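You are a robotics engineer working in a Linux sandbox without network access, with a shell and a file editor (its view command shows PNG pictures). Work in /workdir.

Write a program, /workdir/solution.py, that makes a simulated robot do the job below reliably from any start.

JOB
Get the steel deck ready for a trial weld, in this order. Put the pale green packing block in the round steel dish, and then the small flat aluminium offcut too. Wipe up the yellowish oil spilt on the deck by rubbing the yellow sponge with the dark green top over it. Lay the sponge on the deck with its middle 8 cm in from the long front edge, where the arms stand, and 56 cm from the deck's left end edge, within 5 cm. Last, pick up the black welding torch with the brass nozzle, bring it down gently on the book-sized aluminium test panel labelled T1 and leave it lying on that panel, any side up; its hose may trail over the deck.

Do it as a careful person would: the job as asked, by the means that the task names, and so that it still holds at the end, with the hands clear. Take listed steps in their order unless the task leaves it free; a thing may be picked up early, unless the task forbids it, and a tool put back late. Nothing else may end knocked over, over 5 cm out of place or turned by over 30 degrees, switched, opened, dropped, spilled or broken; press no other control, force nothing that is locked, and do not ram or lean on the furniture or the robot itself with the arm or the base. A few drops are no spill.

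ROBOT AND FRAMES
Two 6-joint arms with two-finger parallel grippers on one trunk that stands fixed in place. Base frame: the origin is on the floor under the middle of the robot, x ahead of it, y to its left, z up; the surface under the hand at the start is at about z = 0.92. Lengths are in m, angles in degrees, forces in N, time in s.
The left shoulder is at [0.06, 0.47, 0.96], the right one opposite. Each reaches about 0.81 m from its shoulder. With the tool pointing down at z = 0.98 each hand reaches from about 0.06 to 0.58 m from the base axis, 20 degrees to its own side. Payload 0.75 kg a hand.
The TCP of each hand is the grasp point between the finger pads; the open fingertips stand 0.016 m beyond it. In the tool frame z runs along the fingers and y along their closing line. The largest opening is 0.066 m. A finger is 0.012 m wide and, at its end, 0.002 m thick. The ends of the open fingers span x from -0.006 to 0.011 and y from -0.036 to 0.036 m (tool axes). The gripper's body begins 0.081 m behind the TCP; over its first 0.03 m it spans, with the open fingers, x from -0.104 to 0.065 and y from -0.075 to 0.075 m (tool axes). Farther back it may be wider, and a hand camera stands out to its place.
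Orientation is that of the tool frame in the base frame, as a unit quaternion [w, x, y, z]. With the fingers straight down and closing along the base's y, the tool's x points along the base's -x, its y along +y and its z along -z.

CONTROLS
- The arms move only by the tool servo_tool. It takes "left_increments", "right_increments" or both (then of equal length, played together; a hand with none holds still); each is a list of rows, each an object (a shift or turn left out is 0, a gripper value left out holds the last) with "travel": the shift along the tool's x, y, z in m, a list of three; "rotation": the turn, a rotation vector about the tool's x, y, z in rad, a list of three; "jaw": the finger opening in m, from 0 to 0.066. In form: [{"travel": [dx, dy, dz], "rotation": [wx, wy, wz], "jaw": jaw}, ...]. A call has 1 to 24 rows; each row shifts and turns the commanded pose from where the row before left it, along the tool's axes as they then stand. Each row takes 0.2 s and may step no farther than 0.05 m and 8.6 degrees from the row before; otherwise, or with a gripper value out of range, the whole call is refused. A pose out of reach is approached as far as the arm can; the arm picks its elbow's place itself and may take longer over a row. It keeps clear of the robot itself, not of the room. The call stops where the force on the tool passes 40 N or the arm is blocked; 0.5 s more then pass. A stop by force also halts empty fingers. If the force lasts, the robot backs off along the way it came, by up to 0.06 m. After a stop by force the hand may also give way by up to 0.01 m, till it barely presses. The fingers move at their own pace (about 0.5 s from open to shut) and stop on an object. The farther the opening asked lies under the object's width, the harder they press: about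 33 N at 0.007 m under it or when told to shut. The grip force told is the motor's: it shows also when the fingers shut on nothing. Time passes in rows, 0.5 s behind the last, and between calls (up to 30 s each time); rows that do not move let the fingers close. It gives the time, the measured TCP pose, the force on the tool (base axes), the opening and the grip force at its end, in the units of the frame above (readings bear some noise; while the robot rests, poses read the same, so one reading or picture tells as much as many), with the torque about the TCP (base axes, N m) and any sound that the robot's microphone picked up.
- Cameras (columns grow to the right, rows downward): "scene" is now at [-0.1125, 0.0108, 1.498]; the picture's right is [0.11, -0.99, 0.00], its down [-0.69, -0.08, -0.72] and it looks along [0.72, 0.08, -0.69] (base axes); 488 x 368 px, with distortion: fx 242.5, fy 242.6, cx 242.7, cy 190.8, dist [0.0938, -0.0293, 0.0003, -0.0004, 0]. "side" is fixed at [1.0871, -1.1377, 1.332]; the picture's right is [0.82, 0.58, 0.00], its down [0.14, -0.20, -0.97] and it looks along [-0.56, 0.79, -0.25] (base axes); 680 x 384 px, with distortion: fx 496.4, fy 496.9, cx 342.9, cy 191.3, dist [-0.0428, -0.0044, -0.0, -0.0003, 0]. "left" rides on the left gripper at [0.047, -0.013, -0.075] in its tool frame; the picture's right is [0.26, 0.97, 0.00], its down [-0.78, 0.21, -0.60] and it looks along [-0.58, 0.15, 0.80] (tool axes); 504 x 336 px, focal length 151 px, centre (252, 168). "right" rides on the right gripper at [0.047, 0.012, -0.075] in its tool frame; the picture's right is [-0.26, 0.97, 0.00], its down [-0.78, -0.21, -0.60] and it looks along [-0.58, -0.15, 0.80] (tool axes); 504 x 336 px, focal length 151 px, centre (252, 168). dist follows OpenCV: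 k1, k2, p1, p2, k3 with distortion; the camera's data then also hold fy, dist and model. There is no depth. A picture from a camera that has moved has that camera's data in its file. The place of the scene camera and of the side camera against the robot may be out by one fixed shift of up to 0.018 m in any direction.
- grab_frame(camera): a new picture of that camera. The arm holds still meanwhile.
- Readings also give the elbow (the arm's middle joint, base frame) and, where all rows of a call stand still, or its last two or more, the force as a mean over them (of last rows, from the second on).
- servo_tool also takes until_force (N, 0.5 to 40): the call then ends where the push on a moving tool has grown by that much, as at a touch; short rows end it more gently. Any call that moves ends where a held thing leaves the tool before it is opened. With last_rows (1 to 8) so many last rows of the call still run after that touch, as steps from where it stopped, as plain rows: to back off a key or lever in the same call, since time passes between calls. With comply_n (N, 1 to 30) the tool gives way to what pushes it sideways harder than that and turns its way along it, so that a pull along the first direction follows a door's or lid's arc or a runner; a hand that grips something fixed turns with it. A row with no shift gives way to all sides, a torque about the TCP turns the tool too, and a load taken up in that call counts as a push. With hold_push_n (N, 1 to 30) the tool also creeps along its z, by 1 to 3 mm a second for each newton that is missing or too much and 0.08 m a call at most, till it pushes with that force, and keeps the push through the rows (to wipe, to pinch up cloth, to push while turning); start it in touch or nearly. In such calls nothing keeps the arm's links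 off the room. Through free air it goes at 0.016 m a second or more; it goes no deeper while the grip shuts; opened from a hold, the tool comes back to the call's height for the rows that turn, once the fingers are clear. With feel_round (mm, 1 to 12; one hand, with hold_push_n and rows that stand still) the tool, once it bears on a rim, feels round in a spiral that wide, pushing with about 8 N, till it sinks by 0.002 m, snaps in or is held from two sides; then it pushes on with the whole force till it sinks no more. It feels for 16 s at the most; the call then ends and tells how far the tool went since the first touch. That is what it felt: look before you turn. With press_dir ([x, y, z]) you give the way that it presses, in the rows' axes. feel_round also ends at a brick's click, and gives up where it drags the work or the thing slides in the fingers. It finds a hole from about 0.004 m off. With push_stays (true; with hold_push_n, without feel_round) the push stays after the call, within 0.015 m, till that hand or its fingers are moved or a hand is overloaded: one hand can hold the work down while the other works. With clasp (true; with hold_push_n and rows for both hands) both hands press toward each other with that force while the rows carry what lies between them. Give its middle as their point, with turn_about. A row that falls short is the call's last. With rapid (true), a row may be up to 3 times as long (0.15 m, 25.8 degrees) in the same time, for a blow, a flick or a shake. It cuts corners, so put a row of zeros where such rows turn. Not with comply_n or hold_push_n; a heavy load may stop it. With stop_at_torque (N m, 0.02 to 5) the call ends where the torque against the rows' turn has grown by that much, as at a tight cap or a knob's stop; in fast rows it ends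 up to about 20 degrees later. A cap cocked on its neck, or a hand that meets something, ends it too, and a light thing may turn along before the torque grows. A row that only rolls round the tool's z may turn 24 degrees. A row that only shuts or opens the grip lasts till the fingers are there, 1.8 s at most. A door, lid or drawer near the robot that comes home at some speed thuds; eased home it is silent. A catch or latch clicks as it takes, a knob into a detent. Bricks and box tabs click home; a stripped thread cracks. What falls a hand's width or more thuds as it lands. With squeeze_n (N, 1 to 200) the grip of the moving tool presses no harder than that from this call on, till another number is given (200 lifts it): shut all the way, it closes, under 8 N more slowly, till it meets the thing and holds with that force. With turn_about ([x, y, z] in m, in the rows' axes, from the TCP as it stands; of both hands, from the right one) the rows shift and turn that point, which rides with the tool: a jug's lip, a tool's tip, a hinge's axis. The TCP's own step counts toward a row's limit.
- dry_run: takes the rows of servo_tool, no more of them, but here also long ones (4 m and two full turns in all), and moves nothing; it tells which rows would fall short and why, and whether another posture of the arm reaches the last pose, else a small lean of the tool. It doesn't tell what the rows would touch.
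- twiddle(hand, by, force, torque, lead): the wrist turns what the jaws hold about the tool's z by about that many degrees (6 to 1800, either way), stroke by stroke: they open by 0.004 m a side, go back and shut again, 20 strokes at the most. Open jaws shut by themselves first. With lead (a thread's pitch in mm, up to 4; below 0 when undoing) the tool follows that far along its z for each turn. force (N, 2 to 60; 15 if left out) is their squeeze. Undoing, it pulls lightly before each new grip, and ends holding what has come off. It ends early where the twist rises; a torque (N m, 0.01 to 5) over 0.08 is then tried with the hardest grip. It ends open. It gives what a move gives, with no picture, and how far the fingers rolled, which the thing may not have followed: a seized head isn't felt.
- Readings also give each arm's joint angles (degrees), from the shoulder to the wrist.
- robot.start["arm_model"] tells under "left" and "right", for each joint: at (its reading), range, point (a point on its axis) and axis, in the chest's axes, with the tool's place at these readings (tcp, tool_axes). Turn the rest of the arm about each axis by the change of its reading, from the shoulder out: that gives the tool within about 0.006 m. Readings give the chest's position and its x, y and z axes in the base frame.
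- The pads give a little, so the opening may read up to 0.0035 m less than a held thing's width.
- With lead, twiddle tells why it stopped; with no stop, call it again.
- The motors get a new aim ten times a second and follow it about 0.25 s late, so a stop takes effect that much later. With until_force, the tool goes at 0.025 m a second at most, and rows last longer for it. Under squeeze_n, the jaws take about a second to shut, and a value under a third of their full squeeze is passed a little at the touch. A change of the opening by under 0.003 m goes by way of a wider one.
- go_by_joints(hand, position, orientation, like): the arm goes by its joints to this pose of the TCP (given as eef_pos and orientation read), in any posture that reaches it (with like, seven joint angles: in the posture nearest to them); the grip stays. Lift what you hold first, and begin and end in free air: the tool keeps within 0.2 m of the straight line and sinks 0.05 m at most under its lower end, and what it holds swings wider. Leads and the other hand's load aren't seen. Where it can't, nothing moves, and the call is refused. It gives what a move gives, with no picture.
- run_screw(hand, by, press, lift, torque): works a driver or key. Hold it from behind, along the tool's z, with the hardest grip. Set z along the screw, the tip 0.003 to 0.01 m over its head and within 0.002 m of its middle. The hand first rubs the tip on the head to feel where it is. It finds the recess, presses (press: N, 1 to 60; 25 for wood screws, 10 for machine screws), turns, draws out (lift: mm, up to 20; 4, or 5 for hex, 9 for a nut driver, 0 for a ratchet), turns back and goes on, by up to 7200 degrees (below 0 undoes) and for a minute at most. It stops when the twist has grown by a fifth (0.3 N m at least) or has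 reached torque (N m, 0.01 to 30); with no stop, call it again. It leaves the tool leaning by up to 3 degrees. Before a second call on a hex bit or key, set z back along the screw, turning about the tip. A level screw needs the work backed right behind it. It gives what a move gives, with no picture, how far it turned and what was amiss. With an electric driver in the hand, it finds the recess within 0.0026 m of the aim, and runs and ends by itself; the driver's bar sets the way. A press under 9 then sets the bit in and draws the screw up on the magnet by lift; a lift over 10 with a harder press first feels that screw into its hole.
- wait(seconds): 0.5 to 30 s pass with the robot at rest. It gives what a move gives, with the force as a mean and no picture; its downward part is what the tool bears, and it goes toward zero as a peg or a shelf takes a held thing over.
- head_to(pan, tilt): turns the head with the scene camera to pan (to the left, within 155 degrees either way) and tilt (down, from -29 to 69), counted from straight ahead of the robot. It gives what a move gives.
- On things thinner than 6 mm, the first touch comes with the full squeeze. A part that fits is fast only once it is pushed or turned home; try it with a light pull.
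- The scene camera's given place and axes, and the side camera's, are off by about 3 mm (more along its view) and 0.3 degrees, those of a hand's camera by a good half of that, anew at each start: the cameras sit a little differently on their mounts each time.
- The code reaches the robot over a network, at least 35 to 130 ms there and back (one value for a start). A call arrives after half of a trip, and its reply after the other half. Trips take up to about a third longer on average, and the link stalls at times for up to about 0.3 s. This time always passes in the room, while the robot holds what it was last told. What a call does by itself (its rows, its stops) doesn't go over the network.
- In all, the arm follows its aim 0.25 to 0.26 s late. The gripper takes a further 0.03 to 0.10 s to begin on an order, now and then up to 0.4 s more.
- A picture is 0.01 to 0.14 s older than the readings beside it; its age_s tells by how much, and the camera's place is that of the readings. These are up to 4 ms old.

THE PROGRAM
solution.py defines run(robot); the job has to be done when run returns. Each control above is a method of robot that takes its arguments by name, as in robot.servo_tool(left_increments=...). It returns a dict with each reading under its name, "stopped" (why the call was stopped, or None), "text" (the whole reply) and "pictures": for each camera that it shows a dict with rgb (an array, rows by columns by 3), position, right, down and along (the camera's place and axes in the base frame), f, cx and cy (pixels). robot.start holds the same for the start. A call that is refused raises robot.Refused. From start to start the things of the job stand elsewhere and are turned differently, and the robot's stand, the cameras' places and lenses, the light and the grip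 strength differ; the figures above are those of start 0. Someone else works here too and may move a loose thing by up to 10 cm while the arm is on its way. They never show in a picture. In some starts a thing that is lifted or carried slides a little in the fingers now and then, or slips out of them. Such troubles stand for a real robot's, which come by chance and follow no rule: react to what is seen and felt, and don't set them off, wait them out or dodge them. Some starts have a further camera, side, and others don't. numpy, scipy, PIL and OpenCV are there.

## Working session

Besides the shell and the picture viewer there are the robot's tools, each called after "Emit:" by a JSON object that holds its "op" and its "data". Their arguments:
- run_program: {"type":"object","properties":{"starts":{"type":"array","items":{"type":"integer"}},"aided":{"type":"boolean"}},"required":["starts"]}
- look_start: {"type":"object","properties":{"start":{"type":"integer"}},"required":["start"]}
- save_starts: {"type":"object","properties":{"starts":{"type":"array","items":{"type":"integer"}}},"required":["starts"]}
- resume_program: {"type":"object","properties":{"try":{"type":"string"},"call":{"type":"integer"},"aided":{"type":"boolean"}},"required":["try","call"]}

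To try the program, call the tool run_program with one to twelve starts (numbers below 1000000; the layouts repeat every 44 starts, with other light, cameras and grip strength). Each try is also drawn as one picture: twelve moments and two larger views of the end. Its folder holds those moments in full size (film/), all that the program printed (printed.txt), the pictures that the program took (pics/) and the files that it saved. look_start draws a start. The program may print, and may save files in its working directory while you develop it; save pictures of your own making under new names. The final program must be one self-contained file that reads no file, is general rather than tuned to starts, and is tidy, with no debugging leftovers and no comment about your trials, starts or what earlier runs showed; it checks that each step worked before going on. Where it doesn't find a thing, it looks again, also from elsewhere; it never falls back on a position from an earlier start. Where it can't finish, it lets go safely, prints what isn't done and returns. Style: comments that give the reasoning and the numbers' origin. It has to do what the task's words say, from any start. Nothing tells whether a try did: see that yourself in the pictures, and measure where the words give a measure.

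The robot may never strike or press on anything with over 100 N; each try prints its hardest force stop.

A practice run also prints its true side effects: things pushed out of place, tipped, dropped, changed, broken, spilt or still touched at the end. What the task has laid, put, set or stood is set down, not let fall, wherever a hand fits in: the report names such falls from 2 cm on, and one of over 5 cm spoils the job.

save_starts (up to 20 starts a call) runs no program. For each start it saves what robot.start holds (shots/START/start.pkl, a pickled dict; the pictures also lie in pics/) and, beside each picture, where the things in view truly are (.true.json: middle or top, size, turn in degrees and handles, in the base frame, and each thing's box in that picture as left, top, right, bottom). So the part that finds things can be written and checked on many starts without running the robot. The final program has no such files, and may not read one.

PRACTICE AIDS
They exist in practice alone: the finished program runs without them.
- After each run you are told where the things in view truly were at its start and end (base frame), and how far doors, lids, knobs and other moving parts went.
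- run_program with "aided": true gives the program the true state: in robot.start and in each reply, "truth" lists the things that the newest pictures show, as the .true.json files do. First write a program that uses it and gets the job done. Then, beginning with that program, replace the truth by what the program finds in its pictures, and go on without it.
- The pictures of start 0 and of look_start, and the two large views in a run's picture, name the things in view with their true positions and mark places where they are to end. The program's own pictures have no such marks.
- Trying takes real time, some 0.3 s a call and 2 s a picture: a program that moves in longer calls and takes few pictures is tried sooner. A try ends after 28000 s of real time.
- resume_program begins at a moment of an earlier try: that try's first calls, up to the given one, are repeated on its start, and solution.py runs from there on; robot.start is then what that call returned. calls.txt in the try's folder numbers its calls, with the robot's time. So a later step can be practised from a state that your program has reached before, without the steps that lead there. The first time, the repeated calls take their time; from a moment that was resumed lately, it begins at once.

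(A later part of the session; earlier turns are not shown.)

```bash
cd /workdir && cat src/p7_plan.py src/p8_cell.py
```

```text
# ---------------------------------------------------------------- choosing grips and places

# How a thing is taken: the opening beforehand, the share of its width that the
# fingers are told to close to, their force, how far their tips stay above the
# ground, the most pitch and roll in degrees, and the places along it.
Hold = namedtuple("Hold", "jaw shut_to squeeze tip_rise pitch roll offsets")
HOLDS = {
    # A hard squeeze on the block's sloping sides shoots it out of the fingers.
    "block": Hold(JAW_OPEN, 0.0, 8, 0.0, 45, 10, (0.0,)),
    # A rolled hand would pass over the 6 mm offcut with one fingertip.
    "offcut": Hold(0.05, 0.0, 200, 0.0, 45, 5, (0.0,)),
    # Squashed to 0.58 the foam pushes back with 7 N. The tips must not scrape when wiping.
    # Rolled any further, the open fingers no longer straddle it.
    "sponge": Hold(JAW_OPEN, 0.58, 200, 0.011, 55, 15, (0.0, -0.01, -0.02, -0.028)),
    "nozzle": Hold(0.05, 0.0, 200, 0.0, 45, 15, (0.012,)),
    # The trigger ends 30 mm ahead of the rings; a finger pitched further would press it.
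    "torch": Hold(JAW_OPEN, 0.0, 200, 0.0, 15, 20, (RINGS_AT[0],)),
}

# The gripper's body in tool axes, from the robot's description with 5 mm to spare.
BODY = np.vstack([lattice(np.linspace(-0.109, 0.07, 8), np.linspace(-0.08, 0.08, 7), (-0.076,)),
                  lattice((0.07,), np.linspace(-0.08, 0.08, 7), (-0.105, -0.135))])
# A finger is a wedge: points on its back, with y counted from its pad.
FINGER_BACK = np.array([(x, y, z) for y, z in ((0.002, 0.016), (0.012, 0.0), (0.025, -0.024), (0.04, -0.055))
                        for x in (-0.007, 0.009)])


def heights(things, points):
    """The height of what stands under each point. The one thing without a size is the round dish."""
    top = np.full(np.shape(points)[:-1], DECK_Z)
    for thing in things:
        if thing.size is None:
            radius = np.linalg.norm((points - thing.point)[..., :2], axis=-1)
            z = np.interp(radius, (DISH_FLOOR_RADIUS, DISH_RIM_RADIUS, DISH_RIM_RADIUS + 0.006),
                          (DISH_FLOOR_Z, DISH_RIM_Z, DISH_RIM_Z), right=DECK_Z)
        else:
            z = np.where(thing.inside(points) > -0.003, thing.point[2] + thing.size[2], DECK_Z)
        top = np.maximum(top, z)
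    return top


def footprint(size, margin=0.0):
    return lattice(np.linspace(-1, 1, 7) * (size[0] / 2 + margin), np.linspace(-1, 1, 5) * (size[1] / 2 + margin))


def facing(side, pose):
    """The pose of a thing whose ends are alike, with the yaw that points away from this shoulder."""
    outward = bearing(pose.point - SHOULDER[side])
    return Pose(pose.point, outward + wrap(pose.yaw - outward, np.pi), pose.size)


class Grip:
    """How a hand stands to a thing. Kept from pick to place, it sets the thing down level."""

    def __init__(self, name, side, pitch, roll=0.0, offset=0.0):
        self.name, self.side, self.hold = name, side, HOLDS[name]
        self.pitch, self.roll, self.offset = pitch, roll, offset

    def fingers(self, jaw):
        return np.vstack([(FINGER_BACK + (0, jaw / 2, 0)) * (1, sign, 1) for sign in (1, -1)])

    def axes(self, yaw):
        return tool_axes(yaw, self.pitch, self.roll)

    def point(self, pose, jaw):
        """The TCP that puts the fingertips at their height over the thing's foot, and neither below it."""
        axes = self.axes(0.0)
        lower_tip = -(self.fingers(jaw) @ axes[2]).min()
        return pose.place((self.offset, 0.0, max(lower_tip, TIP_BEYOND_TCP + self.hold.tip_rise)))

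    def squared(self):
        """The grip once the thing is lifted: flat sides turn square to the pads."""
        return Grip(self.name, self.side, self.pitch, 0.0, self.offset)

    def strain(self, spots, yaw, things, size=None):
        """How awkward it is to take a thing at these spots, or to put one of this size there.

        About 1 is easy; infinite is out of reach or would run into something.
        """
        jaw = self.hold.jaw if size is None else min(size[1] + 0.008, JAW_OPEN)
        axes, frame = self.axes(yaw), Pose(np.zeros(3), yaw)
        tcp = self.point(frame, jaw)
        bulk = np.vstack([BODY, self.fingers(jaw)]) @ axes.T + tcp
        if size is not None:
            bulk = np.vstack([bulk, frame.place(footprint(size))])
        spots = np.atleast_2d(spots)
        span = stretch(self.side, spots + tcp, axes)
        clash = (heights(things, spots[:, None] + bulk) - spots[:, None, 2] - bulk[:, 2]).max(1)
        outward = spots - SHOULDER[self.side]
        twist = np.abs(wrap(yaw - np.arctan2(outward[:, 1], outward[:, 0])))
        cost = ((self.pitch / 0.45) ** 2 + 2 * abs(self.roll) / np.radians(self.hold.roll) + 60 * max(-self.offset, 0)
                + (np.maximum(span - EASY_STRETCH, 0) / 0.03) ** 2 + 0.2 * twist ** 2 + np.maximum(clash, 0) / 0.005)
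        return np.where((span < FULL_STRETCH) & (clash < 0.01) & (twist < 2.6), cost, np.inf)


def grips_for(name, pose, things):
    """All ways to take a thing, easiest first: (strain, grip, the pose with the hand's yaw)."""
    hold, ways = HOLDS[name], []
    for side in SIDES:
        if gap(pose.point, SHOULDER[side]) > FULL_STRETCH + WRIST_TO_TCP + 0.03:
            continue
        faced = pose if name in ("torch", "nozzle") else facing(side, pose)
        for pitch, roll, offset in lattice(np.arange(0, hold.pitch + 1, 5), np.arange(-hold.roll, hold.roll + 1, 5),
                                           hold.offsets):
            grip = Grip(name, side, np.radians(pitch), np.radians(roll), offset)
            ways.append((float(grip.strain(faced.point, faced.yaw, things)[0]), grip, faced))
    return sorted((way for way in ways if way[0] < np.inf), key=lambda way: way[0])


def easiest(grip, places, things):
    """Of some (pose, drawback) places, the one where the held thing is put most easily: (cost, pose)."""
    return min(((drawback + float(grip.strain(pose.point, pose.yaw, things, pose.size)[0]), pose)
                for pose, drawback in places), key=lambda way: way[0])


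def wipe_path(grip, size, oil, things):
    """Poses of the sponge that take it over all of the oil: (cost, poses)."""
    middle = (oil.min(0) + oil.max(0)) / 2
    best = (np.inf, None)
    for yaw in bearing(middle - SHOULDER[grip.side]) + np.radians(np.arange(-90, 91, 15)):
        frame = Pose(middle, yaw)
        # The sponge's ends go 18 mm past the oil, for what the cameras and the
        # arm are off. The strokes go sideways till its middle is at the oil's edge.
        half = np.abs(frame.local(oil)).max(0)
        along, across = max(half[0] + 0.018 - size[0] / 2, 0.008), max(half[1], 0.025)
        turns = [(0, 0), (0, 1), (0, -1), (1, -1), (1, 1), (-1, 1), (-1, -1), (1, -1), (1, 1), (0, 1), (0, -1),
                 (-1, -1), (-1, 1), (0, 0)]
        shares = np.linspace(1, 0, 6)
        cost, poses = 0.0, []
        for u, v in turns:
            # A stroke is cut short where it would leave the reach or meet something.
            spots = frame.place(shares[:, None] * (u * along, v * across, 0.0))
            strain = grip.strain(spots, yaw, things, size) + 10 * (1 - shares)
            cost += strain.min() / len(turns)
            poses.append(Pose(spots[strain.argmin()], yaw, size))
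        if cost < best[0]:
            best = (cost, poses)
    return best


# ---------------------------------------------------------------- knowing where things are, and moving them

HEAD_POSES = ((0, 48), (25, 45), (-25, 45), (0, 60), (0, 33))       # pan and tilt; the first shows the whole deck
# The least score that counts as a find, midway between those of true and of chance matches.
ENOUGH = {"panel": 0.38, "dish": 0.42, "block": 0.55, "offcut": 0.72, "sponge": 0.6, "torch": 0.28}


class Cell:
    """The robot and what it knows of the deck."""

    def __init__(self, robot):
        self.robot = robot
        self.arms = {side: Arm(robot, side) for side in SIDES}
        self.known = {}             # name: pose
        self.corner = None
        self.oil = None             # points of the spill, where the head camera saw them
        self.held_size = None       # of the thing last grasped, as it lay
        self.overview = None        # the head camera's last picture with the arms parked
        self.by_head = {}           # where that camera, uncorrected, saw things that haven't been handled since
        self.head_errors = []       # from there to where a hand saw them

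    def things(self, *without):
        return [pose for name, pose in self.known.items() if name not in without]

    def find(self, view, name, near=(0.5, 0.0), reach=0.75):
        """A thing's pose in a view, or None; and what the view tells of the hand's error."""
        if name == "nozzle":
            torch = self.known["torch"]
            ground = float(heights(self.things("torch", "nozzle"), torch.place(NOZZLE_AT)))
            return find_nozzle(view, torch, min(ground, PANEL_Z)), None
        if name in ("panel", "dish"):
            score, pose = find_panel(view) if name == "panel" else find_dish(view, near, reach)
            return (pose if score > ENOUGH[name] else None), None
        finder = {"block": find_block, "offcut": find_offcut, "sponge": find_sponge, "torch": find_torch}[name]
        best = (ENOUGH[name], None, None)
        for z in (DECK_Z, PANEL_Z):
            score, pose, *error = finder(view, z, near, reach)
            if pose is not None:
                on_panel = "panel" in self.known and self.known["panel"].inside(pose.point) > 0
                score -= 0.15 * (on_panel != (z == PANEL_Z))
                if score > best[0]:
                    best = (score, pose, error[0] if error else None)
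        return best[1:]

    def head_view(self):
        view = View(self.robot.grab_frame(camera="scene")["pictures"]["scene"])
        view.eye += self.head_error
        for arm in self.arms.values():
            arm.hide_in(view)
        return view.balance()

    @property
    def head_error(self):
        return np.median(self.head_errors or [np.zeros(3)], axis=0)

    def survey(self, *needed):
        """Parks the arms and looks over the deck, from other head poses too while something needed is missing."""
        for arm in self.arms.values():
            arm.park()
        self.by_head = {}
        for pan, tilt in HEAD_POSES:
            self.robot.head_to(pan=pan, tilt=tilt)
            view = self.head_view()
            if (pan, tilt) == HEAD_POSES[0]:
                self.overview = view
            for name in ("panel", "dish", "block", "sponge", "torch", "nozzle"):
                if name not in self.by_head and (name != "nozzle" or "torch" in self.by_head):
                    pose, _ = self.find(view, name)
                    if pose is not None:
                        self.known[name], self.by_head[name] = pose, pose.point - self.head_error
            corner = None if "corner" in self.by_head else find_corner(view)
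            if corner is not None:
                self.corner, self.by_head["corner"] = corner, corner.point - self.head_error
            if self.oil is None and self.corner is not None:
                # A spill is some 45 cm2; small patches of its colour are the fringes of other things.
                spills = [spots for spots in oil_spots(view, (0.5, 0.0), (0.25, 0.6), 0.06) if len(spots) > 100]
                self.oil = spills[0] - self.head_error if spills else None
            if self.oil is not None:
                self.by_head["oil"] = self.oil
            missing = [name for name in needed if name not in self.by_head]
            if not missing:
                if (pan, tilt) != HEAD_POSES[0]:
                    self.robot.head_to(pan=HEAD_POSES[0][0], tilt=HEAD_POSES[0][1])
                return
        raise Setback("can't see the " + " or the ".join(missing))

    def glance(self, name):
        """Looks for a thing with the head, past the arms as they stand; returns its pose, or None."""
        pose, _ = self.find(self.head_view(), name)
        if pose is not None:
            self.known[name] = pose
        return pose

    def sight(self, arm, name, near=None, view=None):
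        """Looks from the hand for a thing that may have been moved by 0.1 m; returns its pose, or None."""
        near = self.known[name].point if near is None else near
        pose, error = self.find(view or arm.look(), name, near, 0.13)
        if pose is None:
            return None
        self.known[name] = pose
        if name == "sponge":                    # its outline is large and crisp enough to tell the lean
            arm.error += error
        # The head camera is off by up to 18 mm and the hand by 10; more means that the thing was moved.
        seen = self.by_head.pop(name, None)
        if seen is not None and gap(seen, pose.point) < 0.035:
            self.head_errors.append(at_height(pose.point - seen, 0.0))
        return pose

    def use(self, side):
        self.arms[SIDES[side == SIDES[0]]].park()
        return self.arms[side]

    def take(self, name, onward):
        """Grasps a thing and returns the grip. onward(grip) tells what the next move would then cost."""
        for _ in range(4):
            ways = grips_for(name, self.known[name], self.things(name))
            if not ways:
                raise Setback(f"the {name} is out of reach")
            # The few easiest grips of each hand are enough to choose from.
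            ways = [way for side in SIDES for way in [way for way in ways if way[1].side == side][:30]]
            _, grip, planned = min(ways, key=lambda way: way[0] + onward(way[1]))
            arm, axes = self.use(grip.side), grip.axes(planned.yaw)
            arm.travel(grip.point(planned, grip.hold.jaw) - 0.075 * axes[:, 2], axes, JAW_OPEN)
            pose = self.sight(arm, name)
            if pose is None:
                raise Setback(f"the {name} isn't where it was")
            if gap(pose.point, planned.point) < 0.03 and abs(wrap(pose.yaw - planned.yaw, np.pi)) < 0.2:
                self.close_in(arm, grip, planned.yaw)
                return grip
        raise Setback(f"the {name} doesn't stay in one place")

    def close_in(self, arm, grip, yaw):
        """Comes down on a thing that the hand has in sight, aiming anew on the way, and shuts on it."""
        name, hold = grip.name, grip.hold

        def aim():
            seen = self.known[name]
            pose = Pose(seen.point, yaw + wrap(seen.yaw - yaw, np.pi), seen.size)
            return pose, grip.point(pose, hold.jaw), grip.axes(pose.yaw)

        # The sponge leaves the open fingers 3 mm a side, so it needs more looks, and closer ones.
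        for back in (0.055, 0.035, 0.026) if name == "sponge" else (0.05,):
            before, point, axes = aim()
            arm.go(point - back * axes[:, 2], axes, stride=0.015)
            arm.settle(point - back * axes[:, 2], 0.0015)
            pose = self.sight(arm, name)
            if pose is None or gap(pose.point, before.point) > 0.02:
                raise Setback(f"lost sight of the {name}")
        pose, point, axes = aim()
        if name == "sponge":
            for back in (0.024, 0.017, 0.009, 0.0):
                arm.settle(point - back * axes[:, 2], 0.0015, 3)
        else:
            above = point + (0.012 + min(pose.size[2], 0.016)) * UP
            arm.go(above, axes, hold.jaw, 0.01)
            arm.settle(above)
            arm.lower(point[2])
        if arm.point[2] > point[2] + 0.011:
            raise Setback(f"the fingers didn't get down round the {name}")
        arm.shut(hold.shut_to * pose.size[1], hold.squeeze, pose)
        self.held_size = self.known.pop(name).size
        self.by_head.pop(name, None)
        if not hold.shut_to and abs(arm.jaw / pose.size[1] - 0.95) > 0.3:
            arm.release(JAW_OPEN)
            raise Setback(f"the fingers missed the {name}")

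    def carry(self, grip, pose, clearance=0.025):
        """Takes the held thing to above a pose. It goes low and gently, in case it slips."""
        arm = self.arms[grip.side]
        point, axes = grip.point(pose, arm.jaw), grip.axes(pose.yaw)
        swath = np.linspace(arm.point, point, 30)[:, None] + footprint((0.13, 0.13))
        z = max(heights(self.things(), swath).max(), pose.point[2]) + point[2] - pose.point[2] + clearance
        arm.rise(z, 0.01)
        arm.go(drawn_in(arm.side, at_height(point, z + 0.005), axes), axes, stride=0.015)

    def set_down(self, grip, pose):
        """Lowers the held thing from above a pose till it touches, and lets go."""
        arm = self.arms[grip.side]
        point, axes = grip.point(pose, arm.jaw), grip.axes(pose.yaw)
        ground = heights(self.things(), pose.place(footprint(pose.size, 0.02))).max()
        above = at_height(point, min(arm.point[2], ground + point[2] - pose.point[2] + 0.015))
        arm.go(above, axes, stride=0.01)
        arm.settle(above, 0.003)
        arm.lower(point[2])
        if arm.point[2] > point[2] + 0.018:
            raise Setback(f"the {grip.name} met something on its way down")
        self.known[grip.name] = Pose(pose.point + at_height(arm.point - point, 0.0), pose.yaw, pose.size)
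        arm.release(pose.size[1] + 0.008)

    def free_spots(self, size, yaw):
        """Spots on bare deck where a thing can lie for a while, between the two arms."""
        spots = lattice(np.arange(0.24, 0.56, 0.02), np.arange(-0.5, 0.4, 0.02), (DECK_Z,))
        area = spots[:, None] + Pose(np.zeros(3), yaw).place(footprint(size, 0.02))
        view = self.overview
        marked = (np.abs(view.green) > 0.06) | (view.yellow > 0.07) | (view.light < 0.5)     # oil, tools, hose
        bare = sample(marked.astype(np.float32), view.project(area)).max(1) < 0.5
        on_deck = self.corner.local(area)[..., 0].min(1) > 0.01
        return spots[bare & on_deck & (heights(self.things(), area).max(1) == DECK_Z)]

    def stage(self, grip, size, side, goal, keep_off=None):
        """Sets the held thing down where this side's hand can take it easily on to the goal."""
        arm, things = self.arms[grip.side], self.things()
        best = (np.inf, None)
        for yaw in np.radians(np.arange(0, 360, 15)):
            spots = self.free_spots(size, yaw)
            if keep_off is not None:
                spots = spots[np.linalg.norm(spots - keep_off, axis=1) > 0.08]
            if len(spots) == 0:
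                continue
            onward = np.min([Grip(grip.name, side, pitch).strain(spots, yaw + flip, things)
                             for pitch in (0.0, 0.25, 0.5) for flip in (0.0, np.pi)], axis=0)
            way = np.linalg.norm(spots - arm.point, axis=1) + np.linalg.norm(spots - goal, axis=1)
            cost = grip.strain(spots, yaw, things, size) + onward + 3 * way
            if cost.min() < best[0]:
                best = (cost.min(), Pose(spots[cost.argmin()], yaw, size))
        if best[1] is None:
            raise Setback(f"no free place to set the {grip.name} down")
        self.carry(grip, best[1])
        self.set_down(grip, best[1])

    def let_go(self):
        """Whatever a hand still holds is brought down till it rests; then the hands rise, open."""
        for arm in self.arms.values():
            if arm.load is not None:
                arm.load = None
                arm.lower(DECK_Z + TIP_BEYOND_TCP)
                arm.release(arm.jaw + 0.015)
            if not arm.parked:
                arm.rise(TRAVEL_Z - 0.02)
                arm.set_jaw(JAW_OPEN, squeeze_n=200)
```

```bash
cd /workdir && cat src/p9_job.py dev/spy.py dev/build.sh dev/lm.py
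```

```text
# ---------------------------------------------------------------- the job

RELAY_COST = 5.0                # setting a thing down for the other hand, in units of Grip.strain
SPONGE_GOAL = (0.08, -0.56, 0.0)    # from the deck's front left corner, as the job says
SPRING_BACK = 0.3               # the share of a turn that the hose takes back once the torch is let go


class Job(Cell):
    """Each step does one move from a new survey, and returns True once it sees that its work is done."""

    def __init__(self, robot):
        super().__init__(robot)
        self.finished = set()       # the things that were last set down at their goal, and the oil once gone
        self.mishap = None          # where a hand was when something last went wrong
        self.torch_tries = 0

    def insist(self, step, *args, rounds=10):
        for _ in range(rounds):
            try:
                if step(*args):
                    return True
            except Setback as setback:
                print("Trying again:", setback)
                self.mishap = next((arm.point for arm in self.arms.values() if not arm.parked), None)
                self.let_go()
        return False

    # ---- the block and the offcut

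    def search_offcut(self):
        """The head camera barely shows the offcut, so a hand looks: where it should be, then round about."""
        panel = self.known["panel"]
        hints = [self.known.pop("offcut").point] if "offcut" in self.known else []
        hints += [point for point in (self.mishap, panel.point) if point is not None]
        around = [hint + 0.11 * heading(yaw) for hint in hints for yaw in panel.yaw + np.arange(6) * np.pi / 3]
        for spot in hints + around:
            side = min(SIDES, key=lambda side: gap(spot, SHOULDER[side]))
            # The picture is widest along the closing line, so that goes along the panel.
            axes = tool_axes(facing(side, Pose(spot, panel.yaw + np.pi / 2)).yaw)
            arm = self.use(side)
            arm.travel(drawn_in(side, at_height(spot, PANEL_Z + 0.12), axes), axes, JAW_OPEN)
            if self.sight(arm, "offcut", spot):
                return
        raise Setback("can't see the offcut")

    def dish_places(self, name):
        """(pose, drawback) pairs in the dish: the block to one side, the offcut in the room left beside it."""
        middle = at_height(self.known["dish"].point, DISH_FLOOR_Z)
        if name == "block":
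            return [(Pose(middle + sign * 0.016 * heading(yaw + np.pi / 2), yaw, BLOCK_SIZE), 0.0)
                    for yaw in np.radians(np.arange(0, 360, 20)) for sign in (1, -1)]
        block = self.known["block"]
        along, across, _ = block.local(middle)
        # 45 mm between their middles leaves room for a finger. On top of the block is the last resort.
        spots = [(at_height(block.place((along, np.copysign(apart, across), 0)), DISH_FLOOR_Z), drawback)
                 for apart, drawback in ((0.045, 0.0), (0.04, 1.0))]
        spots.append((at_height(block.point, DISH_FLOOR_Z + BLOCK_SIZE[2]), RELAY_COST + 2))
        return [(Pose(spot, block.yaw + flip, OFFCUT_SIZE), drawback) for spot, drawback in spots for flip in (0, np.pi)]

    def in_dish(self, name):
        return gap(self.known[name].point, self.known["dish"].point) < DISH_FLOOR_RADIUS

    def put_in_dish(self, name):
        self.survey("corner", "panel", "dish", "block")
        if name == "offcut" and (name not in self.known or self.mishap is not None):
            self.search_offcut()
        self.mishap = None
        # One that has fallen in is taken again and set down, if the fingers fit round it.
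        if self.in_dish(name) and (name in self.finished or not grips_for(name, self.known[name], self.things(name))):
            return True

        def to_dish(grip):
            return easiest(grip.squared(), self.dish_places(name), self.things(name))

        self.finished.discard(name)
        grip = self.take(name, lambda grip: min(to_dish(grip)[0], RELAY_COST)).squared()
        arm = self.arms[grip.side]
        cost, pose = to_dish(grip)
        for _ in range(3):
            if cost > RELAY_COST + 3:
                break
            self.carry(grip, pose)
            view = arm.look()
            if not (self.sight(arm, "dish", view=view) or self.glance("dish")):
                break
            if name == "offcut":
                self.sight(arm, "block", self.known["dish"].point, view)
            cost, better = to_dish(grip)
            if cost <= RELAY_COST + 3 and gap(better.point, pose.point) < 0.04:
                self.set_down(grip, better)
                self.finished.add(name)
                return bool(self.sight(arm, name)) and self.in_dish(name)
            pose = better
        dish = self.known["dish"].point
        self.stage(grip, pose.size, min(SIDES, key=lambda side: gap(dish, SHOULDER[side])), dish)
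        return False

    # ---- the sponge

    def swing_sponge(self):
        """Turns a sponge that lies too far off and crosswise, by a low push on its farther end."""
        side = min(SIDES, key=lambda side: gap(self.known["sponge"].point, SHOULDER[side]))
        arm, outward = self.use(side), bearing(self.known["sponge"].point - SHOULDER[side])
        axes = tool_axes(outward, np.radians(35))
        arm.travel(drawn_in(side, self.known["sponge"].point + 0.09 * UP - 0.06 * heading(outward), axes), axes, JAW_OPEN)
        if not self.sight(arm, "sponge"):
            raise Setback("the sponge isn't where it was")
        sponge = facing(side, self.known["sponge"])
        askew = wrap(sponge.yaw - outward)
        if abs(askew) < 0.5:
            raise Setback("the sponge is out of reach")
        # Pushed 30 mm from its middle, it pivots about as far on the other side. A tip
        # 10 mm above the deck pushes it too low to tip it over.
        pivot, flank = np.array([-0.03, 0.0, 0.0]), np.copysign(sponge.size[1] / 2, askew)
        tips = [sponge.place((0.03, flank + np.copysign(0.02, flank), 0.01))]
        for swung in np.linspace(0, np.clip(askew, -0.9, 0.9), 4):
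            tips.append(Pose(sponge.place(pivot), sponge.yaw - swung).place((0.03, flank, 0.01) - pivot))
        points = np.array(tips) - TIP_BEYOND_TCP * axes[:, 2]
        arm.go(points[0] + 0.04 * UP, axes, 0.0, 0.02)
        arm.go(points[0], stride=0.01)
        arm.settle(points[0], 0.003)
        for step in np.diff(points, axis=0):
            if arm.shift(step, 0.006):
                break
        arm.shift(-0.06 * axes[:, 2], 0.015)

    def wipe(self, grip, size):
        """Rubs the held sponge over the oil until the head camera sees none left."""
        arm = self.arms[grip.side]
        spill = self.oil + self.head_error
        middle, left_over = spill.mean(0), spill
        for _ in range(4):
            _, poses = wipe_path(grip, size, left_over, self.things())
            if poses is None:
                break
            self.carry(grip, poses[0])
            start, axes = grip.point(poses[0], arm.jaw), grip.axes(poses[0].yaw)
            arm.go(start + 0.015 * UP, axes, stride=0.01)
            arm.lower(start[2])
            for pose in poses[1:]:
                arm.move(at_height(grip.point(pose, arm.jaw), arm.point[2]), axes, stride=0.012,
                         hold_push_n=4, press_dir=(-UP @ arm.aim_axes).tolist())
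                arm.check_hold()
            # 0.2 m toward its own side, the hand is out of the head camera's way.
            self.carry(grip, Pose(middle + (0, np.copysign(0.2, SHOULDER[grip.side][1]), 0), poses[0].yaw, size))
            view = self.head_view()
            # A streak too thin for full colour still comes to a quarter of it.
            traces = [spots for spots in oil_spots(view, middle, (0.12, 0.12), 0.04)
                      if np.linalg.norm(spill - spots.mean(0), axis=1).min() < 0.02]
            if not traces and view.look_up(spill)[1].mean() > 0.9:
                self.finished.add("oil")
                return
            left_over = np.vstack(traces or [spill])

    def wipe_and_lay(self):
        self.survey("corner", "oil", "sponge")
        goal, size = self.corner.place(SPONGE_GOAL), self.known["sponge"].size
        # The job allows 50 mm; the rest is for the camera's error.
        if {"oil", "sponge"} <= self.finished and gap(self.known["sponge"].point, goal) < 0.03:
            return True
        if not grips_for("sponge", self.known["sponge"], self.things("sponge")):
            self.swing_sponge()
            return False

        def to_goal(grip):
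            spots = [goal] + [goal + off * heading(yaw) for off in (0.012, 0.024) for yaw in np.arange(6) * np.pi / 3]
            places = [(Pose(spot, yaw, size), 100 * gap(spot, goal))
                      for spot in spots for yaw in np.radians(np.arange(0, 360, 20))]
            return easiest(grip, places, self.things("sponge"))

        costs = {}

        def onward(grip):
            key = (grip.side, grip.pitch, grip.offset)
            if key not in costs:
                costs[key] = (to_goal(grip.squared()) if "oil" in self.finished else
                              wipe_path(grip.squared(), size, self.oil + self.head_error, self.things("sponge")))[0]
            return min(costs[key] + 100 * abs(grip.offset), 2 * RELAY_COST)

        self.finished.discard("sponge")
        grip = self.take("sponge", onward).squared()
        size = self.held_size
        if "oil" not in self.finished and onward(grip) < 2 * RELAY_COST:
            self.wipe(grip, size)
        cost, pose = to_goal(grip)
        if "oil" in self.finished and cost < np.inf:
            self.carry(grip, pose)
            self.set_down(grip, pose)
            self.finished.add("sponge")
        else:
            task = goal if "oil" in self.finished else self.oil.mean(0)
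            self.stage(grip, size, min(SIDES, key=lambda side: gap(task, SHOULDER[side])), task, keep_off=goal)
        return False

    # ---- the torch

    def draw_torch_near(self):
        """The handle lies beyond reach, but the nozzle doesn't: lifts that a little and draws the torch in."""
        rings = self.known["torch"].place(RINGS_AT)
        arm = self.arms[self.take("nozzle", lambda grip: 0.0).side]
        inward = at_height(SHOULDER[arm.side] - rings, 0.0)
        # At 0.565 from the shoulder the handle takes a hand that is nearly upright.
        pull = inward * max(1 - 0.565 / np.linalg.norm(inward), 0.05)
        end, start = arm.point + pull, arm.point
        arm.rise(PANEL_Z + 0.024, 0.008)
        arm.shift(at_height(end - arm.point, 0.0), 0.008)
        arm.check_hold()
        ground = heights([self.known["panel"]], arm.point + footprint((0.03, 0.03))).max()
        arm.lower(ground + TIP_BEYOND_TCP)
        arm.release(0.05)

    def torch_places(self, torch):
        """(pose, drawback) pairs that keep nozzle and rings on the panel, also after the hose has sprung back."""
        panel, places = self.known["panel"], []
        bearers = np.array([NOZZLE_AT, RINGS_AT])
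        for swing in np.radians(np.arange(-100, 81, 5)):
            laid, sprung = (Pose(np.zeros(3), torch.yaw + share * swing).place(bearers) for share in (1, 1 - SPRING_BACK))
            points = np.vstack([laid, sprung])
            spots = panel.place(lattice(np.arange(-0.1, 0.101, 0.005), np.arange(-0.06, 0.061, 0.005), (PANEL_SIZE[2],)))
            margin = panel.inside(spots[:, None] + points).min(1)
            drawback = (max(0.035 - margin.max(), 0) / 0.012) ** 2 + abs(swing)
            places.append((Pose(spots[margin.argmax()], torch.yaw + swing, HANDLE_SIZE), drawback))
        return places

    def lay_torch(self):
        self.survey("panel", "torch", "nozzle")
        panel, torch, nozzle = (self.known[name] for name in ("panel", "torch", "nozzle"))
        margin = panel.inside(np.array([torch.place(RINGS_AT), nozzle.point])).min()
        if "torch" in self.finished and (margin > 0.0 or self.torch_tries > 2 and panel.inside(torch.point) > 0.02):
            return True
        ways = grips_for("torch", torch, self.things("torch", "nozzle"))
        if not ways or ways[0][0] > 6.5:
            self.draw_torch_near()
            return False
        self.finished.discard("torch")
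        grip = self.take("torch", lambda grip: 0.0)
        arm = self.arms[grip.side]
        nozzle = self.known.pop("nozzle")
        held = Pose(arm.point, bearing(np.cross(arm.axes[:, 1], UP)))
        # The round handle may be rolled a little on the way. A nozzle that lay higher than the handle is dipped level.
        dip = np.clip((nozzle.point[2] - torch.point[2]) / -NOZZLE_AT[0], 0.0, None)
        places = self.torch_places(held)
        options = [Grip("torch", grip.side, grip.pitch - dip, grip.roll + roll, grip.offset)
                   for roll in np.radians((-15, 0, 15))]
        (cost, pose), grip = min(((easiest(option, places, self.things()), option) for option in options),
                                 key=lambda way: way[0][0] + 4 * abs(way[1].roll - grip.roll))
        if cost == np.inf:
            raise Setback("the panel is out of reach")
        # Drawn in nose first, like a trailer, the hose lines up behind the torch and has less to spring back.
        self.carry(grip, Pose(pose.place((0.15, 0, 0)), pose.yaw, pose.size), 0.035)
        self.carry(grip, pose, 0.035)
        self.set_down(grip, pose)
        self.finished.add("torch")
        self.torch_tries += 1
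        return False


def run(robot):
    job = Job(robot)
    steps = [("put the block in the dish", job.put_in_dish, "block"),
             ("put the offcut in the dish", job.put_in_dish, "offcut"),
             ("wipe up the oil and lay the sponge down", job.wipe_and_lay),
             ("lay the torch on the panel", job.lay_torch)]
    try:
        while steps and job.insist(*steps[0][1:]):
            steps.pop(0)
    except robot.Refused as refusal:
        print("A call was refused:", refusal)
    job.let_go()
    for words, *_ in steps:
        print("Not done:", words)
    if not steps:
        print("All done.")


# ======================= development only
import pickle as _pickle, time as _time
_out=open('out.txt','w')
def note(*a):
    print(*[np.round(x,4) if isinstance(x,(np.ndarray,float,np.floating)) else x for x in a],file=_out,flush=True)
np.set_printoptions(suppress=True,linewidth=200)
_arms={}
_init=Arm.__init__
def _ini(self,robot,side): _init(self,robot,side); _arms[side]=self
Arm.__init__=_ini
class Spy:
    def __init__(s,robot):
        s._r=robot;s.start=robot.start;s.Refused=robot.Refused;s.log=[];s.truth={};s.last=robot.start;s.n=0;s.tag='';s.upd(robot.start)
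    def upd(s,r):
        for t in r.get('truth') or []: s.truth[t['name']]=t
    def __getattr__(s,k):
        f=getattr(s._r,k)
        def g(**kw):
            r=f(**kw);s.upd(r);s.n+=1
            if k=='grab_frame':
                c=kw['camera'];s.log.append(dict(tag=s.tag,n=s.n,cam=c,pic=r['pictures'][c],r={a:b for a,b in s.last.items() if a!='pictures'},truth=dict(s.truth),seen=r.get('truth')))
                note(f'  #{s.n} PIC {len(s.log)-1} {c} {s.tag}')
            elif 'clock' in r:
                s.last=r
                for h in SIDES:
                    if h+'_increments' in kw or kw.get('hand')==h:
                        o={a:b for a,b in kw.items() if 'increments' not in a and a not in('press_dir','like','orientation','hand')}
                        q=r[h+'_orientation'];z=Rotation.from_quat([q[1],q[2],q[3],q[0]]).as_matrix()[:,2]
                        A=_arms.get(h)
                        d=f"d{np.round((np.array(r[h+'_eef_pos'])-A.aim)*1000).astype(int).tolist()} t{np.degrees(np.cross(A.aim_axes[:,2],z))[:2].round(1).tolist()}" if A else ''
                        note(f"  #{s.n} {r['clock']} {h[0]}{len(kw.get(h+'_increments',[]))} {o or ''} {r[h+'_eef_pos']} {d} F{np.round(r[h+'_contact_force']).astype(int).tolist()} e{r[h+'_joint angles'][3]:.0f} w={r[h+'_gripper_width']} g={r[h+'_grasp_force']}",(r['stopped'] or '')[:200],*[f'{a}={b}' for a,b in r.items() if 'sound' in a or 'heard' in a or 'microph' in a])
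            return r
        return g
    def save(s):
        for e in s.log:
            e['pic']=dict(e['pic'])
        _pickle.dump(s.log,open('log.pkl','wb'))
def _f(x):
    if isinstance(x,Pose): return f"P({x.point[0]:.3f},{x.point[1]:.3f},{x.point[2]:.3f},{np.degrees(wrap(x.yaw)):.0f}{'' if x.size is None else ' w%.0f'%(x.size[1]*1000)})"
    if isinstance(x,Grip): return f"G({x.name} {x.side} p{np.degrees(x.pitch):.0f} r{np.degrees(x.roll):.0f} o{x.offset*1000:.0f})"
    if isinstance(x,Arm): return x.side
    if isinstance(x,View) or callable(x): return '.'
    if isinstance(x,(tuple,list)): return '('+','.join(_f(y) for y in x)+')'
    if isinstance(x,(np.ndarray,float,np.floating)): return str(np.round(x,3))
    return str(x)
def _trace(cls,n):
    f=getattr(cls,n)
    def g(self,*a,**k):
        note('>',n,*[_f(x) for x in a]); old=self.robot.tag; self.robot.tag=n[:6]+':'+next((getattr(x,'name',x) for x in a if isinstance(x,(str,Grip))),'')
        try: r=f(self,*a,**k)
        except Setback as e:
            note('<!',n,e); raise
        finally: self.robot.tag=old
        if r is not None: note('<',n,_f(r))
        if n=='survey': note('   known',*[k+_f(v) for k,v in self.known.items()],'corner',_f(self.corner),'bias',_f(self.head_error),'oil',None if self.oil is None else (len(self.oil),_f(self.oil.mean(0))))
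        if n=='survey' and self.robot.truth: note('   truth',*[f"{k}{v.get('centre',v.get('top'))}{v.get('yaw','')}" for k,v in self.robot.truth.items()])
        return r
    setattr(cls,n,g)
for _n in('survey','glance','sight','take','close_in','carry','set_down','stage','let_go'): _trace(Cell,_n)
for _n in('search_offcut','put_in_dish','swing_sponge','wipe','wipe_and_lay','draw_torch_near','lay_torch'): _trace(Job,_n)
def _score(n):
    f=globals()[n]
    def g(view,*a):
        r=f(view,*a)
        if view.tcp is not None or r[0]<ENOUGH[n[5:]]+.06: note('     ',n,'%.2f'%r[0],_f(r[1]),*([np.degrees(r[2][:2]).round(1),round(r[2][2]*1000,1)] if len(r)>2 and r[2] is not None and view.tcp is not None else []))
        return r
    globals()[n]=g
for _n in('find_panel','find_dish','find_block','find_offcut','find_sponge','find_torch'): _score(_n)
_oil=oil_spots
def oil_spots(v,m,h,l):
    r=_oil(v,m,h,l); note('      oil',[(len(p),p.mean(0)[:2].round(3).tolist()) for p in r]); return r
_run=run
def run(robot):
    s=Spy(robot)
    try: _run(s)
    finally: s.save(); note('calls',s.n,'pics',len(s.log),'cpu',_time.process_time())
#!/bin/bash
cd /workdir
if [ "$1" = final ]; then cat src/p*.py > solution.py
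elif [ -n "$1" ]; then cat src/p*.py dev/$1 dev/spy.py > solution.py
else cat src/p*.py dev/spy.py > solution.py; fi
python3 -m py_compile solution.py; wc -l solution.py; date
import sys,pickle,cv2,numpy as np
def montage(ims,cols,out,scale=1):
    h=max(i.shape[0] for i in ims);w=max(i.shape[1] for i in ims)
    ims=[cv2.copyMakeBorder(i,0,h-i.shape[0],0,w-i.shape[1],0) for i in ims]
    while len(ims)%cols: ims.append(ims[0]*0)
    m=np.vstack([np.hstack(ims[i:i+cols]) for i in range(0,len(ims),cols)])
    if scale!=1: m=cv2.resize(m,None,fx=scale,fy=scale,interpolation=cv2.INTER_AREA if scale<1 else cv2.INTER_CUBIC)
    cv2.imwrite(out,m)
if __name__=='__main__':
    L=pickle.load(open(f'/workdir/runs/{sys.argv[1]}/log.pkl','rb'))
    want=sys.argv[3:]
    ims=[]
    for i,e in enumerate(L):
        if want and e['tag'] not in want and str(i) not in want: continue
        im=e['pic']['rgb'][...,::-1].copy(); cv2.putText(im,f"{i} {e['tag']}",(5,20),0,0.6,(0,255,255),2); ims.append(im)
    montage(ims,int(sys.argv[2]),'/workdir/v/m1.png')
```

```bash
cd /workdir && head -120 runs/010_start4/out.txt | cut -c1-260
```

```text
> put_in_dish block
> survey corner panel dish block
  #1 0.8 l1  [0.2734, 0.4703, 1.1488] d[3, 0, -1] t[0.1, 0.6] F[8, 0, 10] e97 w=0.0659 g=0.0 
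  #2 1.5 l0 {'position': [0.27, 0.47, 1.15]} [0.2725, 0.4706, 1.1465] d[3, 1, -3] t[0.1, 0.9] F[8, 1, 9] e98 w=0.0659 g=0.0 
  #3 2.9 r4  [0.2738, -0.4681, 1.1475] d[4, 2, -2] t[0.1, 0.2] F[9, 1, 7] e97 w=0.0659 g=0.1 
  #4 3.6 r0 {'position': [0.27, -0.47, 1.15]} [0.273, -0.469, 1.1471] d[3, 1, -3] t[0.2, 0.5] F[6, 3, 4] e98 w=0.0659 g=0.1 
  #6 PIC 0 scene survey:corner
      oil [(564, [0.445, -0.108]), (18, [0.421, -0.234]), (14, [0.376, -0.422]), (11, [0.502, -0.241]), (9, [0.383, -0.397]), (9, [0.451, -0.47]), (8, [0.365, -0.474]), (8, [0.37, -0.371]), (8, [0.389, -0.374]), (8, [0.472, -0.379]), (7, [0.371, -0.445]), (6, 
   known panelP(0.372,-0.339,0.920,78 w150) dishP(0.314,0.086,0.920,0) blockP(0.363,-0.274,0.942,78 w40) spongeP(0.490,0.114,0.920,14 w60) torchP(0.716,-0.468,0.920,-48 w36) nozzleP(0.563,-0.355,0.920,-0 w22) corner P(0.225,0.457,0.920,0) bias [0. 0. 0.] oil (
   truth packing block[0.354, -0.273, 0.95]-103.0 steel parts dish[0.307, 0.084, 0.941]159.0 aluminium offcut[0.329, -0.38, 0.945]-103.0 sponge[0.475, 0.109, 0.936] steel deck[0.57, -0.3, 0.92]-90.0 welding torch[0.641, -0.442, 0.938]-90.0 aluminium test panel
> take block .
  #7 11.3 r11  [0.3558, -0.3138, 1.0495] d[0, -3, 0] t[-0.7, -0.2] F[1, -1, 6] e112 w=0.0659 g=0.1 
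  #8 12.3 r2  [0.3547, -0.3127, 1.0254] d[-1, -2, 0] t[-0.4, 0.1] F[0, -1, 6] e116 w=0.0659 g=0.2 
> sight right block
  #9 PIC 1 right sight:block
      find_block 0.85 P(0.354,-0.267,0.920,78 w40) [ 5.  -3.7] -22.0
      find_block 0.85 P(0.354,-0.266,0.942,78 w40) [ 6.6 -4. ] -2.3
< sight P(0.354,-0.266,0.942,78 w40)
> close_in right G(block right p30 r0 o0) 1.362
  #10 13.6 r3  [0.349, -0.294, 1.0047] d[0, -3, 1] t[-0.4, 0.3] F[2, -1, 7] e120 w=0.0659 g=0.0 
  #11 14.4 r1  [0.3489, -0.2915, 1.0026] d[0, -3, 0] t[-0.4, 0.1] F[2, -1, 6] e120 w=0.0659 g=0.1 
> sight right block
  #12 PIC 2 right sight:block
      find_block 0.80 P(0.354,-0.273,0.920,78 w40) [ 2.6 -3.4] -20.3
      find_block 0.80 P(0.355,-0.273,0.942,78 w40) [ 3.1 -4. ] 0.8
< sight P(0.355,-0.273,0.942,78 w40)
  #13 15.7 r3  [0.3545, -0.2762, 0.9876] d[0, -3, -1] t[-0.1, 0.2] F[1, -2, 7] e120 w=0.0659 g=0.1 
  #14 16.5 r1  [0.3534, -0.2731, 0.9852] d[-1, -3, -4] t[-0.3, 0.6] F[-4, -4, 2] e120 w=0.0659 g=0.0 
  #15 17.2 r1  [0.3537, -0.2729, 0.9861] d[-2, -2, -6] t[-0.3, 0.6] F[-10, -4, -4] e120 w=0.0659 g=0.0 
  #16 18.0 r1  [0.3542, -0.2724, 0.9883] d[-3, -2, -5] t[-0.1, 0.6] F[-10, -3, -4] e119 w=0.0659 g=0.1 
  #17 18.7 r1  [0.3562, -0.2721, 0.9811] d[-1, -1, -1] t[-0.1, 0.3] F[1, 1, 6] e120 w=0.0659 g=0.0 
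  #18 19.5 r1  [0.3557, -0.2723, 0.9717] d[-1, -2, -1] t[-0.1, 0.4] F[0, 1, 7] e121 w=0.0659 g=0.0 
  #19 20.3 r1  [0.3565, -0.2723, 0.9686] d[0, -2, 0] t[-0.1, 0.3] F[1, 0, 6] e122 w=0.0659 g=0.0 
  #20 21.0 r1  [0.3561, -0.2723, 0.9639] d[-1, -2, -1] t[-0.1, 0.3] F[2, 0, 6] e122 w=0.0659 g=0.1 
  #21 21.8 r1  [0.3566, -0.2721, 0.9617] d[0, -1, 1] t[-0.0, 0.2] F[3, -3, 12] e123 w=0.0659 g=0.1 
  #22 22.6 r1  [0.3575, -0.2711, 0.9616] d[1, 0, 5] t[0.4, -0.2] F[3, -4, 19] e123 w=0.0659 g=0.0 
  #23 23.4 r1  [0.3575, -0.2714, 0.9614] d[1, -1, 0] t[0.2, -0.2] F[0, -3, 7] e123 w=0.0659 g=0.1 
  #24 26.4 r1 {'squeeze_n': 8} [0.3551, -0.2696, 0.961] d[-2, 1, -1] t[0.0, 0.2] F[-3, -1, 6] e123 w=0.0385 g=7.1 
  #25 27.1 r1  [0.3551, -0.2695, 0.961] d[-2, 1, -1] t[0.1, 0.2] F[0, 0, 9] e123 w=0.0385 g=6.5 
< take G(block right p30 r0 o0)
> carry G(block right p30 r0 o0) P(0.328,0.078,0.922,60 w40)
  #26 28.7 r5  [0.3542, -0.2721, 0.9942] d[-3, -1, -16] t[-0.8, 1.5] F[1, 2, -10] e118 w=0.0385 g=7.3 
  #27 29.6 r2  [0.356, -0.2717, 1.0087] d[-1, -1, -17] t[-0.9, 1.5] F[0, 1, -9] e115 w=0.0385 g=7.2 
  #28 34.8 r23  [0.3242, 0.0666, 1.0006] d[0, -4, -10] t[-0.9, 0.9] F[-8, -20, -6] e62 w=0.0385 g=7.1 
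  #29 PIC 3 right put_in:block
> sight right dish
      find_dish 0.38 P(0.356,0.076,0.920,0)
> glance dish
  #30 PIC 4 scene glance:dish
< glance P(0.308,0.095,0.920,0)
> set_down G(block right p30 r0 o0) P(0.322,0.087,0.922,60 w40)
  #31 36.5 r4  [0.3226, 0.0824, 0.9689] d[1, -5, -8] t[-0.8, 0.7] F[-1, -4, 4] e62 w=0.0385 g=6.2 
  #32 37.2 r1  [0.3214, 0.0865, 0.9719] d[0, -4, -11] t[-1.0, 0.8] F[-8, -22, -6] e60 w=0.0385 g=6.8 
  #33 38.0 r1  [0.3213, 0.0873, 0.9757] d[0, -4, -11] t[-1.1, 0.8] F[-9, -22, -6] e59 w=0.0385 g=6.9 
  #34 38.8 r1  [0.3219, 0.0888, 0.9694] d[0, -3, -6] t[-0.7, 0.7] F[2, 3, 5] e60 w=0.0385 g=6.8 
  #35 39.5 r1  [0.3221, 0.0888, 0.9576] d[0, -3, -5] t[-0.7, 0.7] F[3, 2, 5] e62 w=0.0385 g=7.4 
  #36 40.3 r1  [0.322, 0.0894, 0.9522] d[0, -2, -6] t[-0.6, 0.6] F[3, 3, 6] e62 w=0.0385 g=6.7 
  #37 41.0 r1  [0.3219, 0.0891, 0.9487] d[0, -2, -5] t[-0.6, 0.6] F[3, 4, 6] e63 w=0.0385 g=7.0 
  #38 41.8 r1  [0.3226, 0.0902, 0.9483] d[1, -1, -2] t[-0.1, 0.4] F[2, 4, 9] e63 w=0.0381 g=7.2 
  #39 42.6 r1  [0.3226, 0.0903, 0.9483] d[1, -1, -7] t[-0.2, 0.3] F[-1, -4, 2] e63 w=0.0381 g=6.5 
  #40 44.2 r3 {'squeeze_n': 200} [0.3228, 0.089, 0.9471] d[1, -2, -8] t[-0.8, 0.3] F[2, 3, 5] e63 w=0.0477 g=0.0 
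  #41 45.7 r4  [0.3083, 0.0648, 0.9789] d[1, -1, -28] t[-2.6, 1.0] F[4, 8, -4] e67 w=0.0477 g=0.1 
> sight right block
  #42 PIC 5 right sight:block
      find_block 0.79 P(0.313,0.065,0.920,61 w40) [-14.6   3.9] -8.4
      find_block 0.79 P(0.313,0.065,0.942,61 w40) [-14.1   3.7] 12.8
< sight P(0.313,0.065,0.920,61 w40)
< put_in_dish True
> put_in_dish offcut
> survey corner panel dish block
  #43 47.0 r3  [0.3057, 0.058, 1.0296] d[3, 1, -33] t[-3.2, 1.3] F[1, 0, -7] e60 w=0.0477 g=0.0 
  #44 50.4 r14  [0.2716, -0.4665, 1.1421] d[2, 3, -8] t[0.2, 1.3] F[-1, 0, -8] e98 w=0.0655 g=0.1 
  #45 51.2 r0 {'position': [0.27, -0.47, 1.15]} [0.2716, -0.4689, 1.1435] d[2, 1, -6] t[0.3, 1.1] F[-3, 0, -8] e98 w=0.0655 g=0.1 
  #47 PIC 6 scene survey:corner
      find_block 0.31 P(0.355,0.121,0.920,88 w40)
      find_block 0.34 P(0.336,0.117,0.942,88 w40)
  #49 PIC 7 scene survey:corner
      find_block 0.25 P(0.355,0.111,0.920,89 w40)
      find_block 0.30 P(0.334,0.111,0.942,91 w40)
  #51 PIC 8 scene survey:corner
      find_block 0.35 P(0.354,0.128,0.920,90 w40)
      find_block 0.37 P(0.336,0.122,0.942,89 w40)
  #53 PIC 9 scene survey:corner
      find_block 0.32 P(0.358,0.124,0.920,90 w40)
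      find_block 0.33 P(0.337,0.119,0.942,90 w40)
  #55 PIC 10 scene survey:corner
      find_block 0.29 P(0.351,0.113,0.920,-36 w40)
      find_block 0.30 P(0.334,0.108,0.942,143 w40)
<! survey can't see the block
<! put_in_dish can't see the block
> let_go
> put_in_dish offcut
> survey corner panel dish block
  #57 PIC 11 scene survey:corner
      find_block 0.35 P(0.356,0.123,0.920,90 w40)
      find_block 0.35 P(0.336,0.118,0.942,89 w40)
  #59 PIC 12 scene survey:corner
      find_block 0.25 P(0.358,0.111,0.920,85 w40)
      find_block 0.28 P(0.337,0.110,0.942,87 w40)
  #61 PIC 13 scene survey:corner
      find_block 0.36 P(0.353,0.130,0.920,90 w40)
      find_block 0.38 P(0.334,0.123,0.942,89 w40)
  #63 PIC 14 scene survey:corner
      find_block 0.33 P(0.357,0.121,0.920,87 w40)
      find_block 0.35 P(0.336,0.118,0.942,88 w40)
  #65 PIC 15 scene survey:corner
      find_block 0.31 P(0.355,0.123,0.920,90 w40)
      find_block 0.34 P(0.337,0.118,0.942,89 w40)
<! survey can't see the block
<! put_in_dish can't see the block
> let_go
> put_in_dish offcut
> survey corner panel dish block
  #67 PIC 16 scene survey:corner
      find_block 0.32 P(0.356,0.121,0.920,90 w40)
      find_block 0.36 P(0.336,0.117,0.942,90 w40)
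  #69 PIC 17 scene survey:corner
      find_block 0.32 P(0.353,0.119,0.920,89 w40)
      find_block 0.33 P(0.333,0.115,0.942,89 w40)
  #71 PIC 18 scene survey:corner
```

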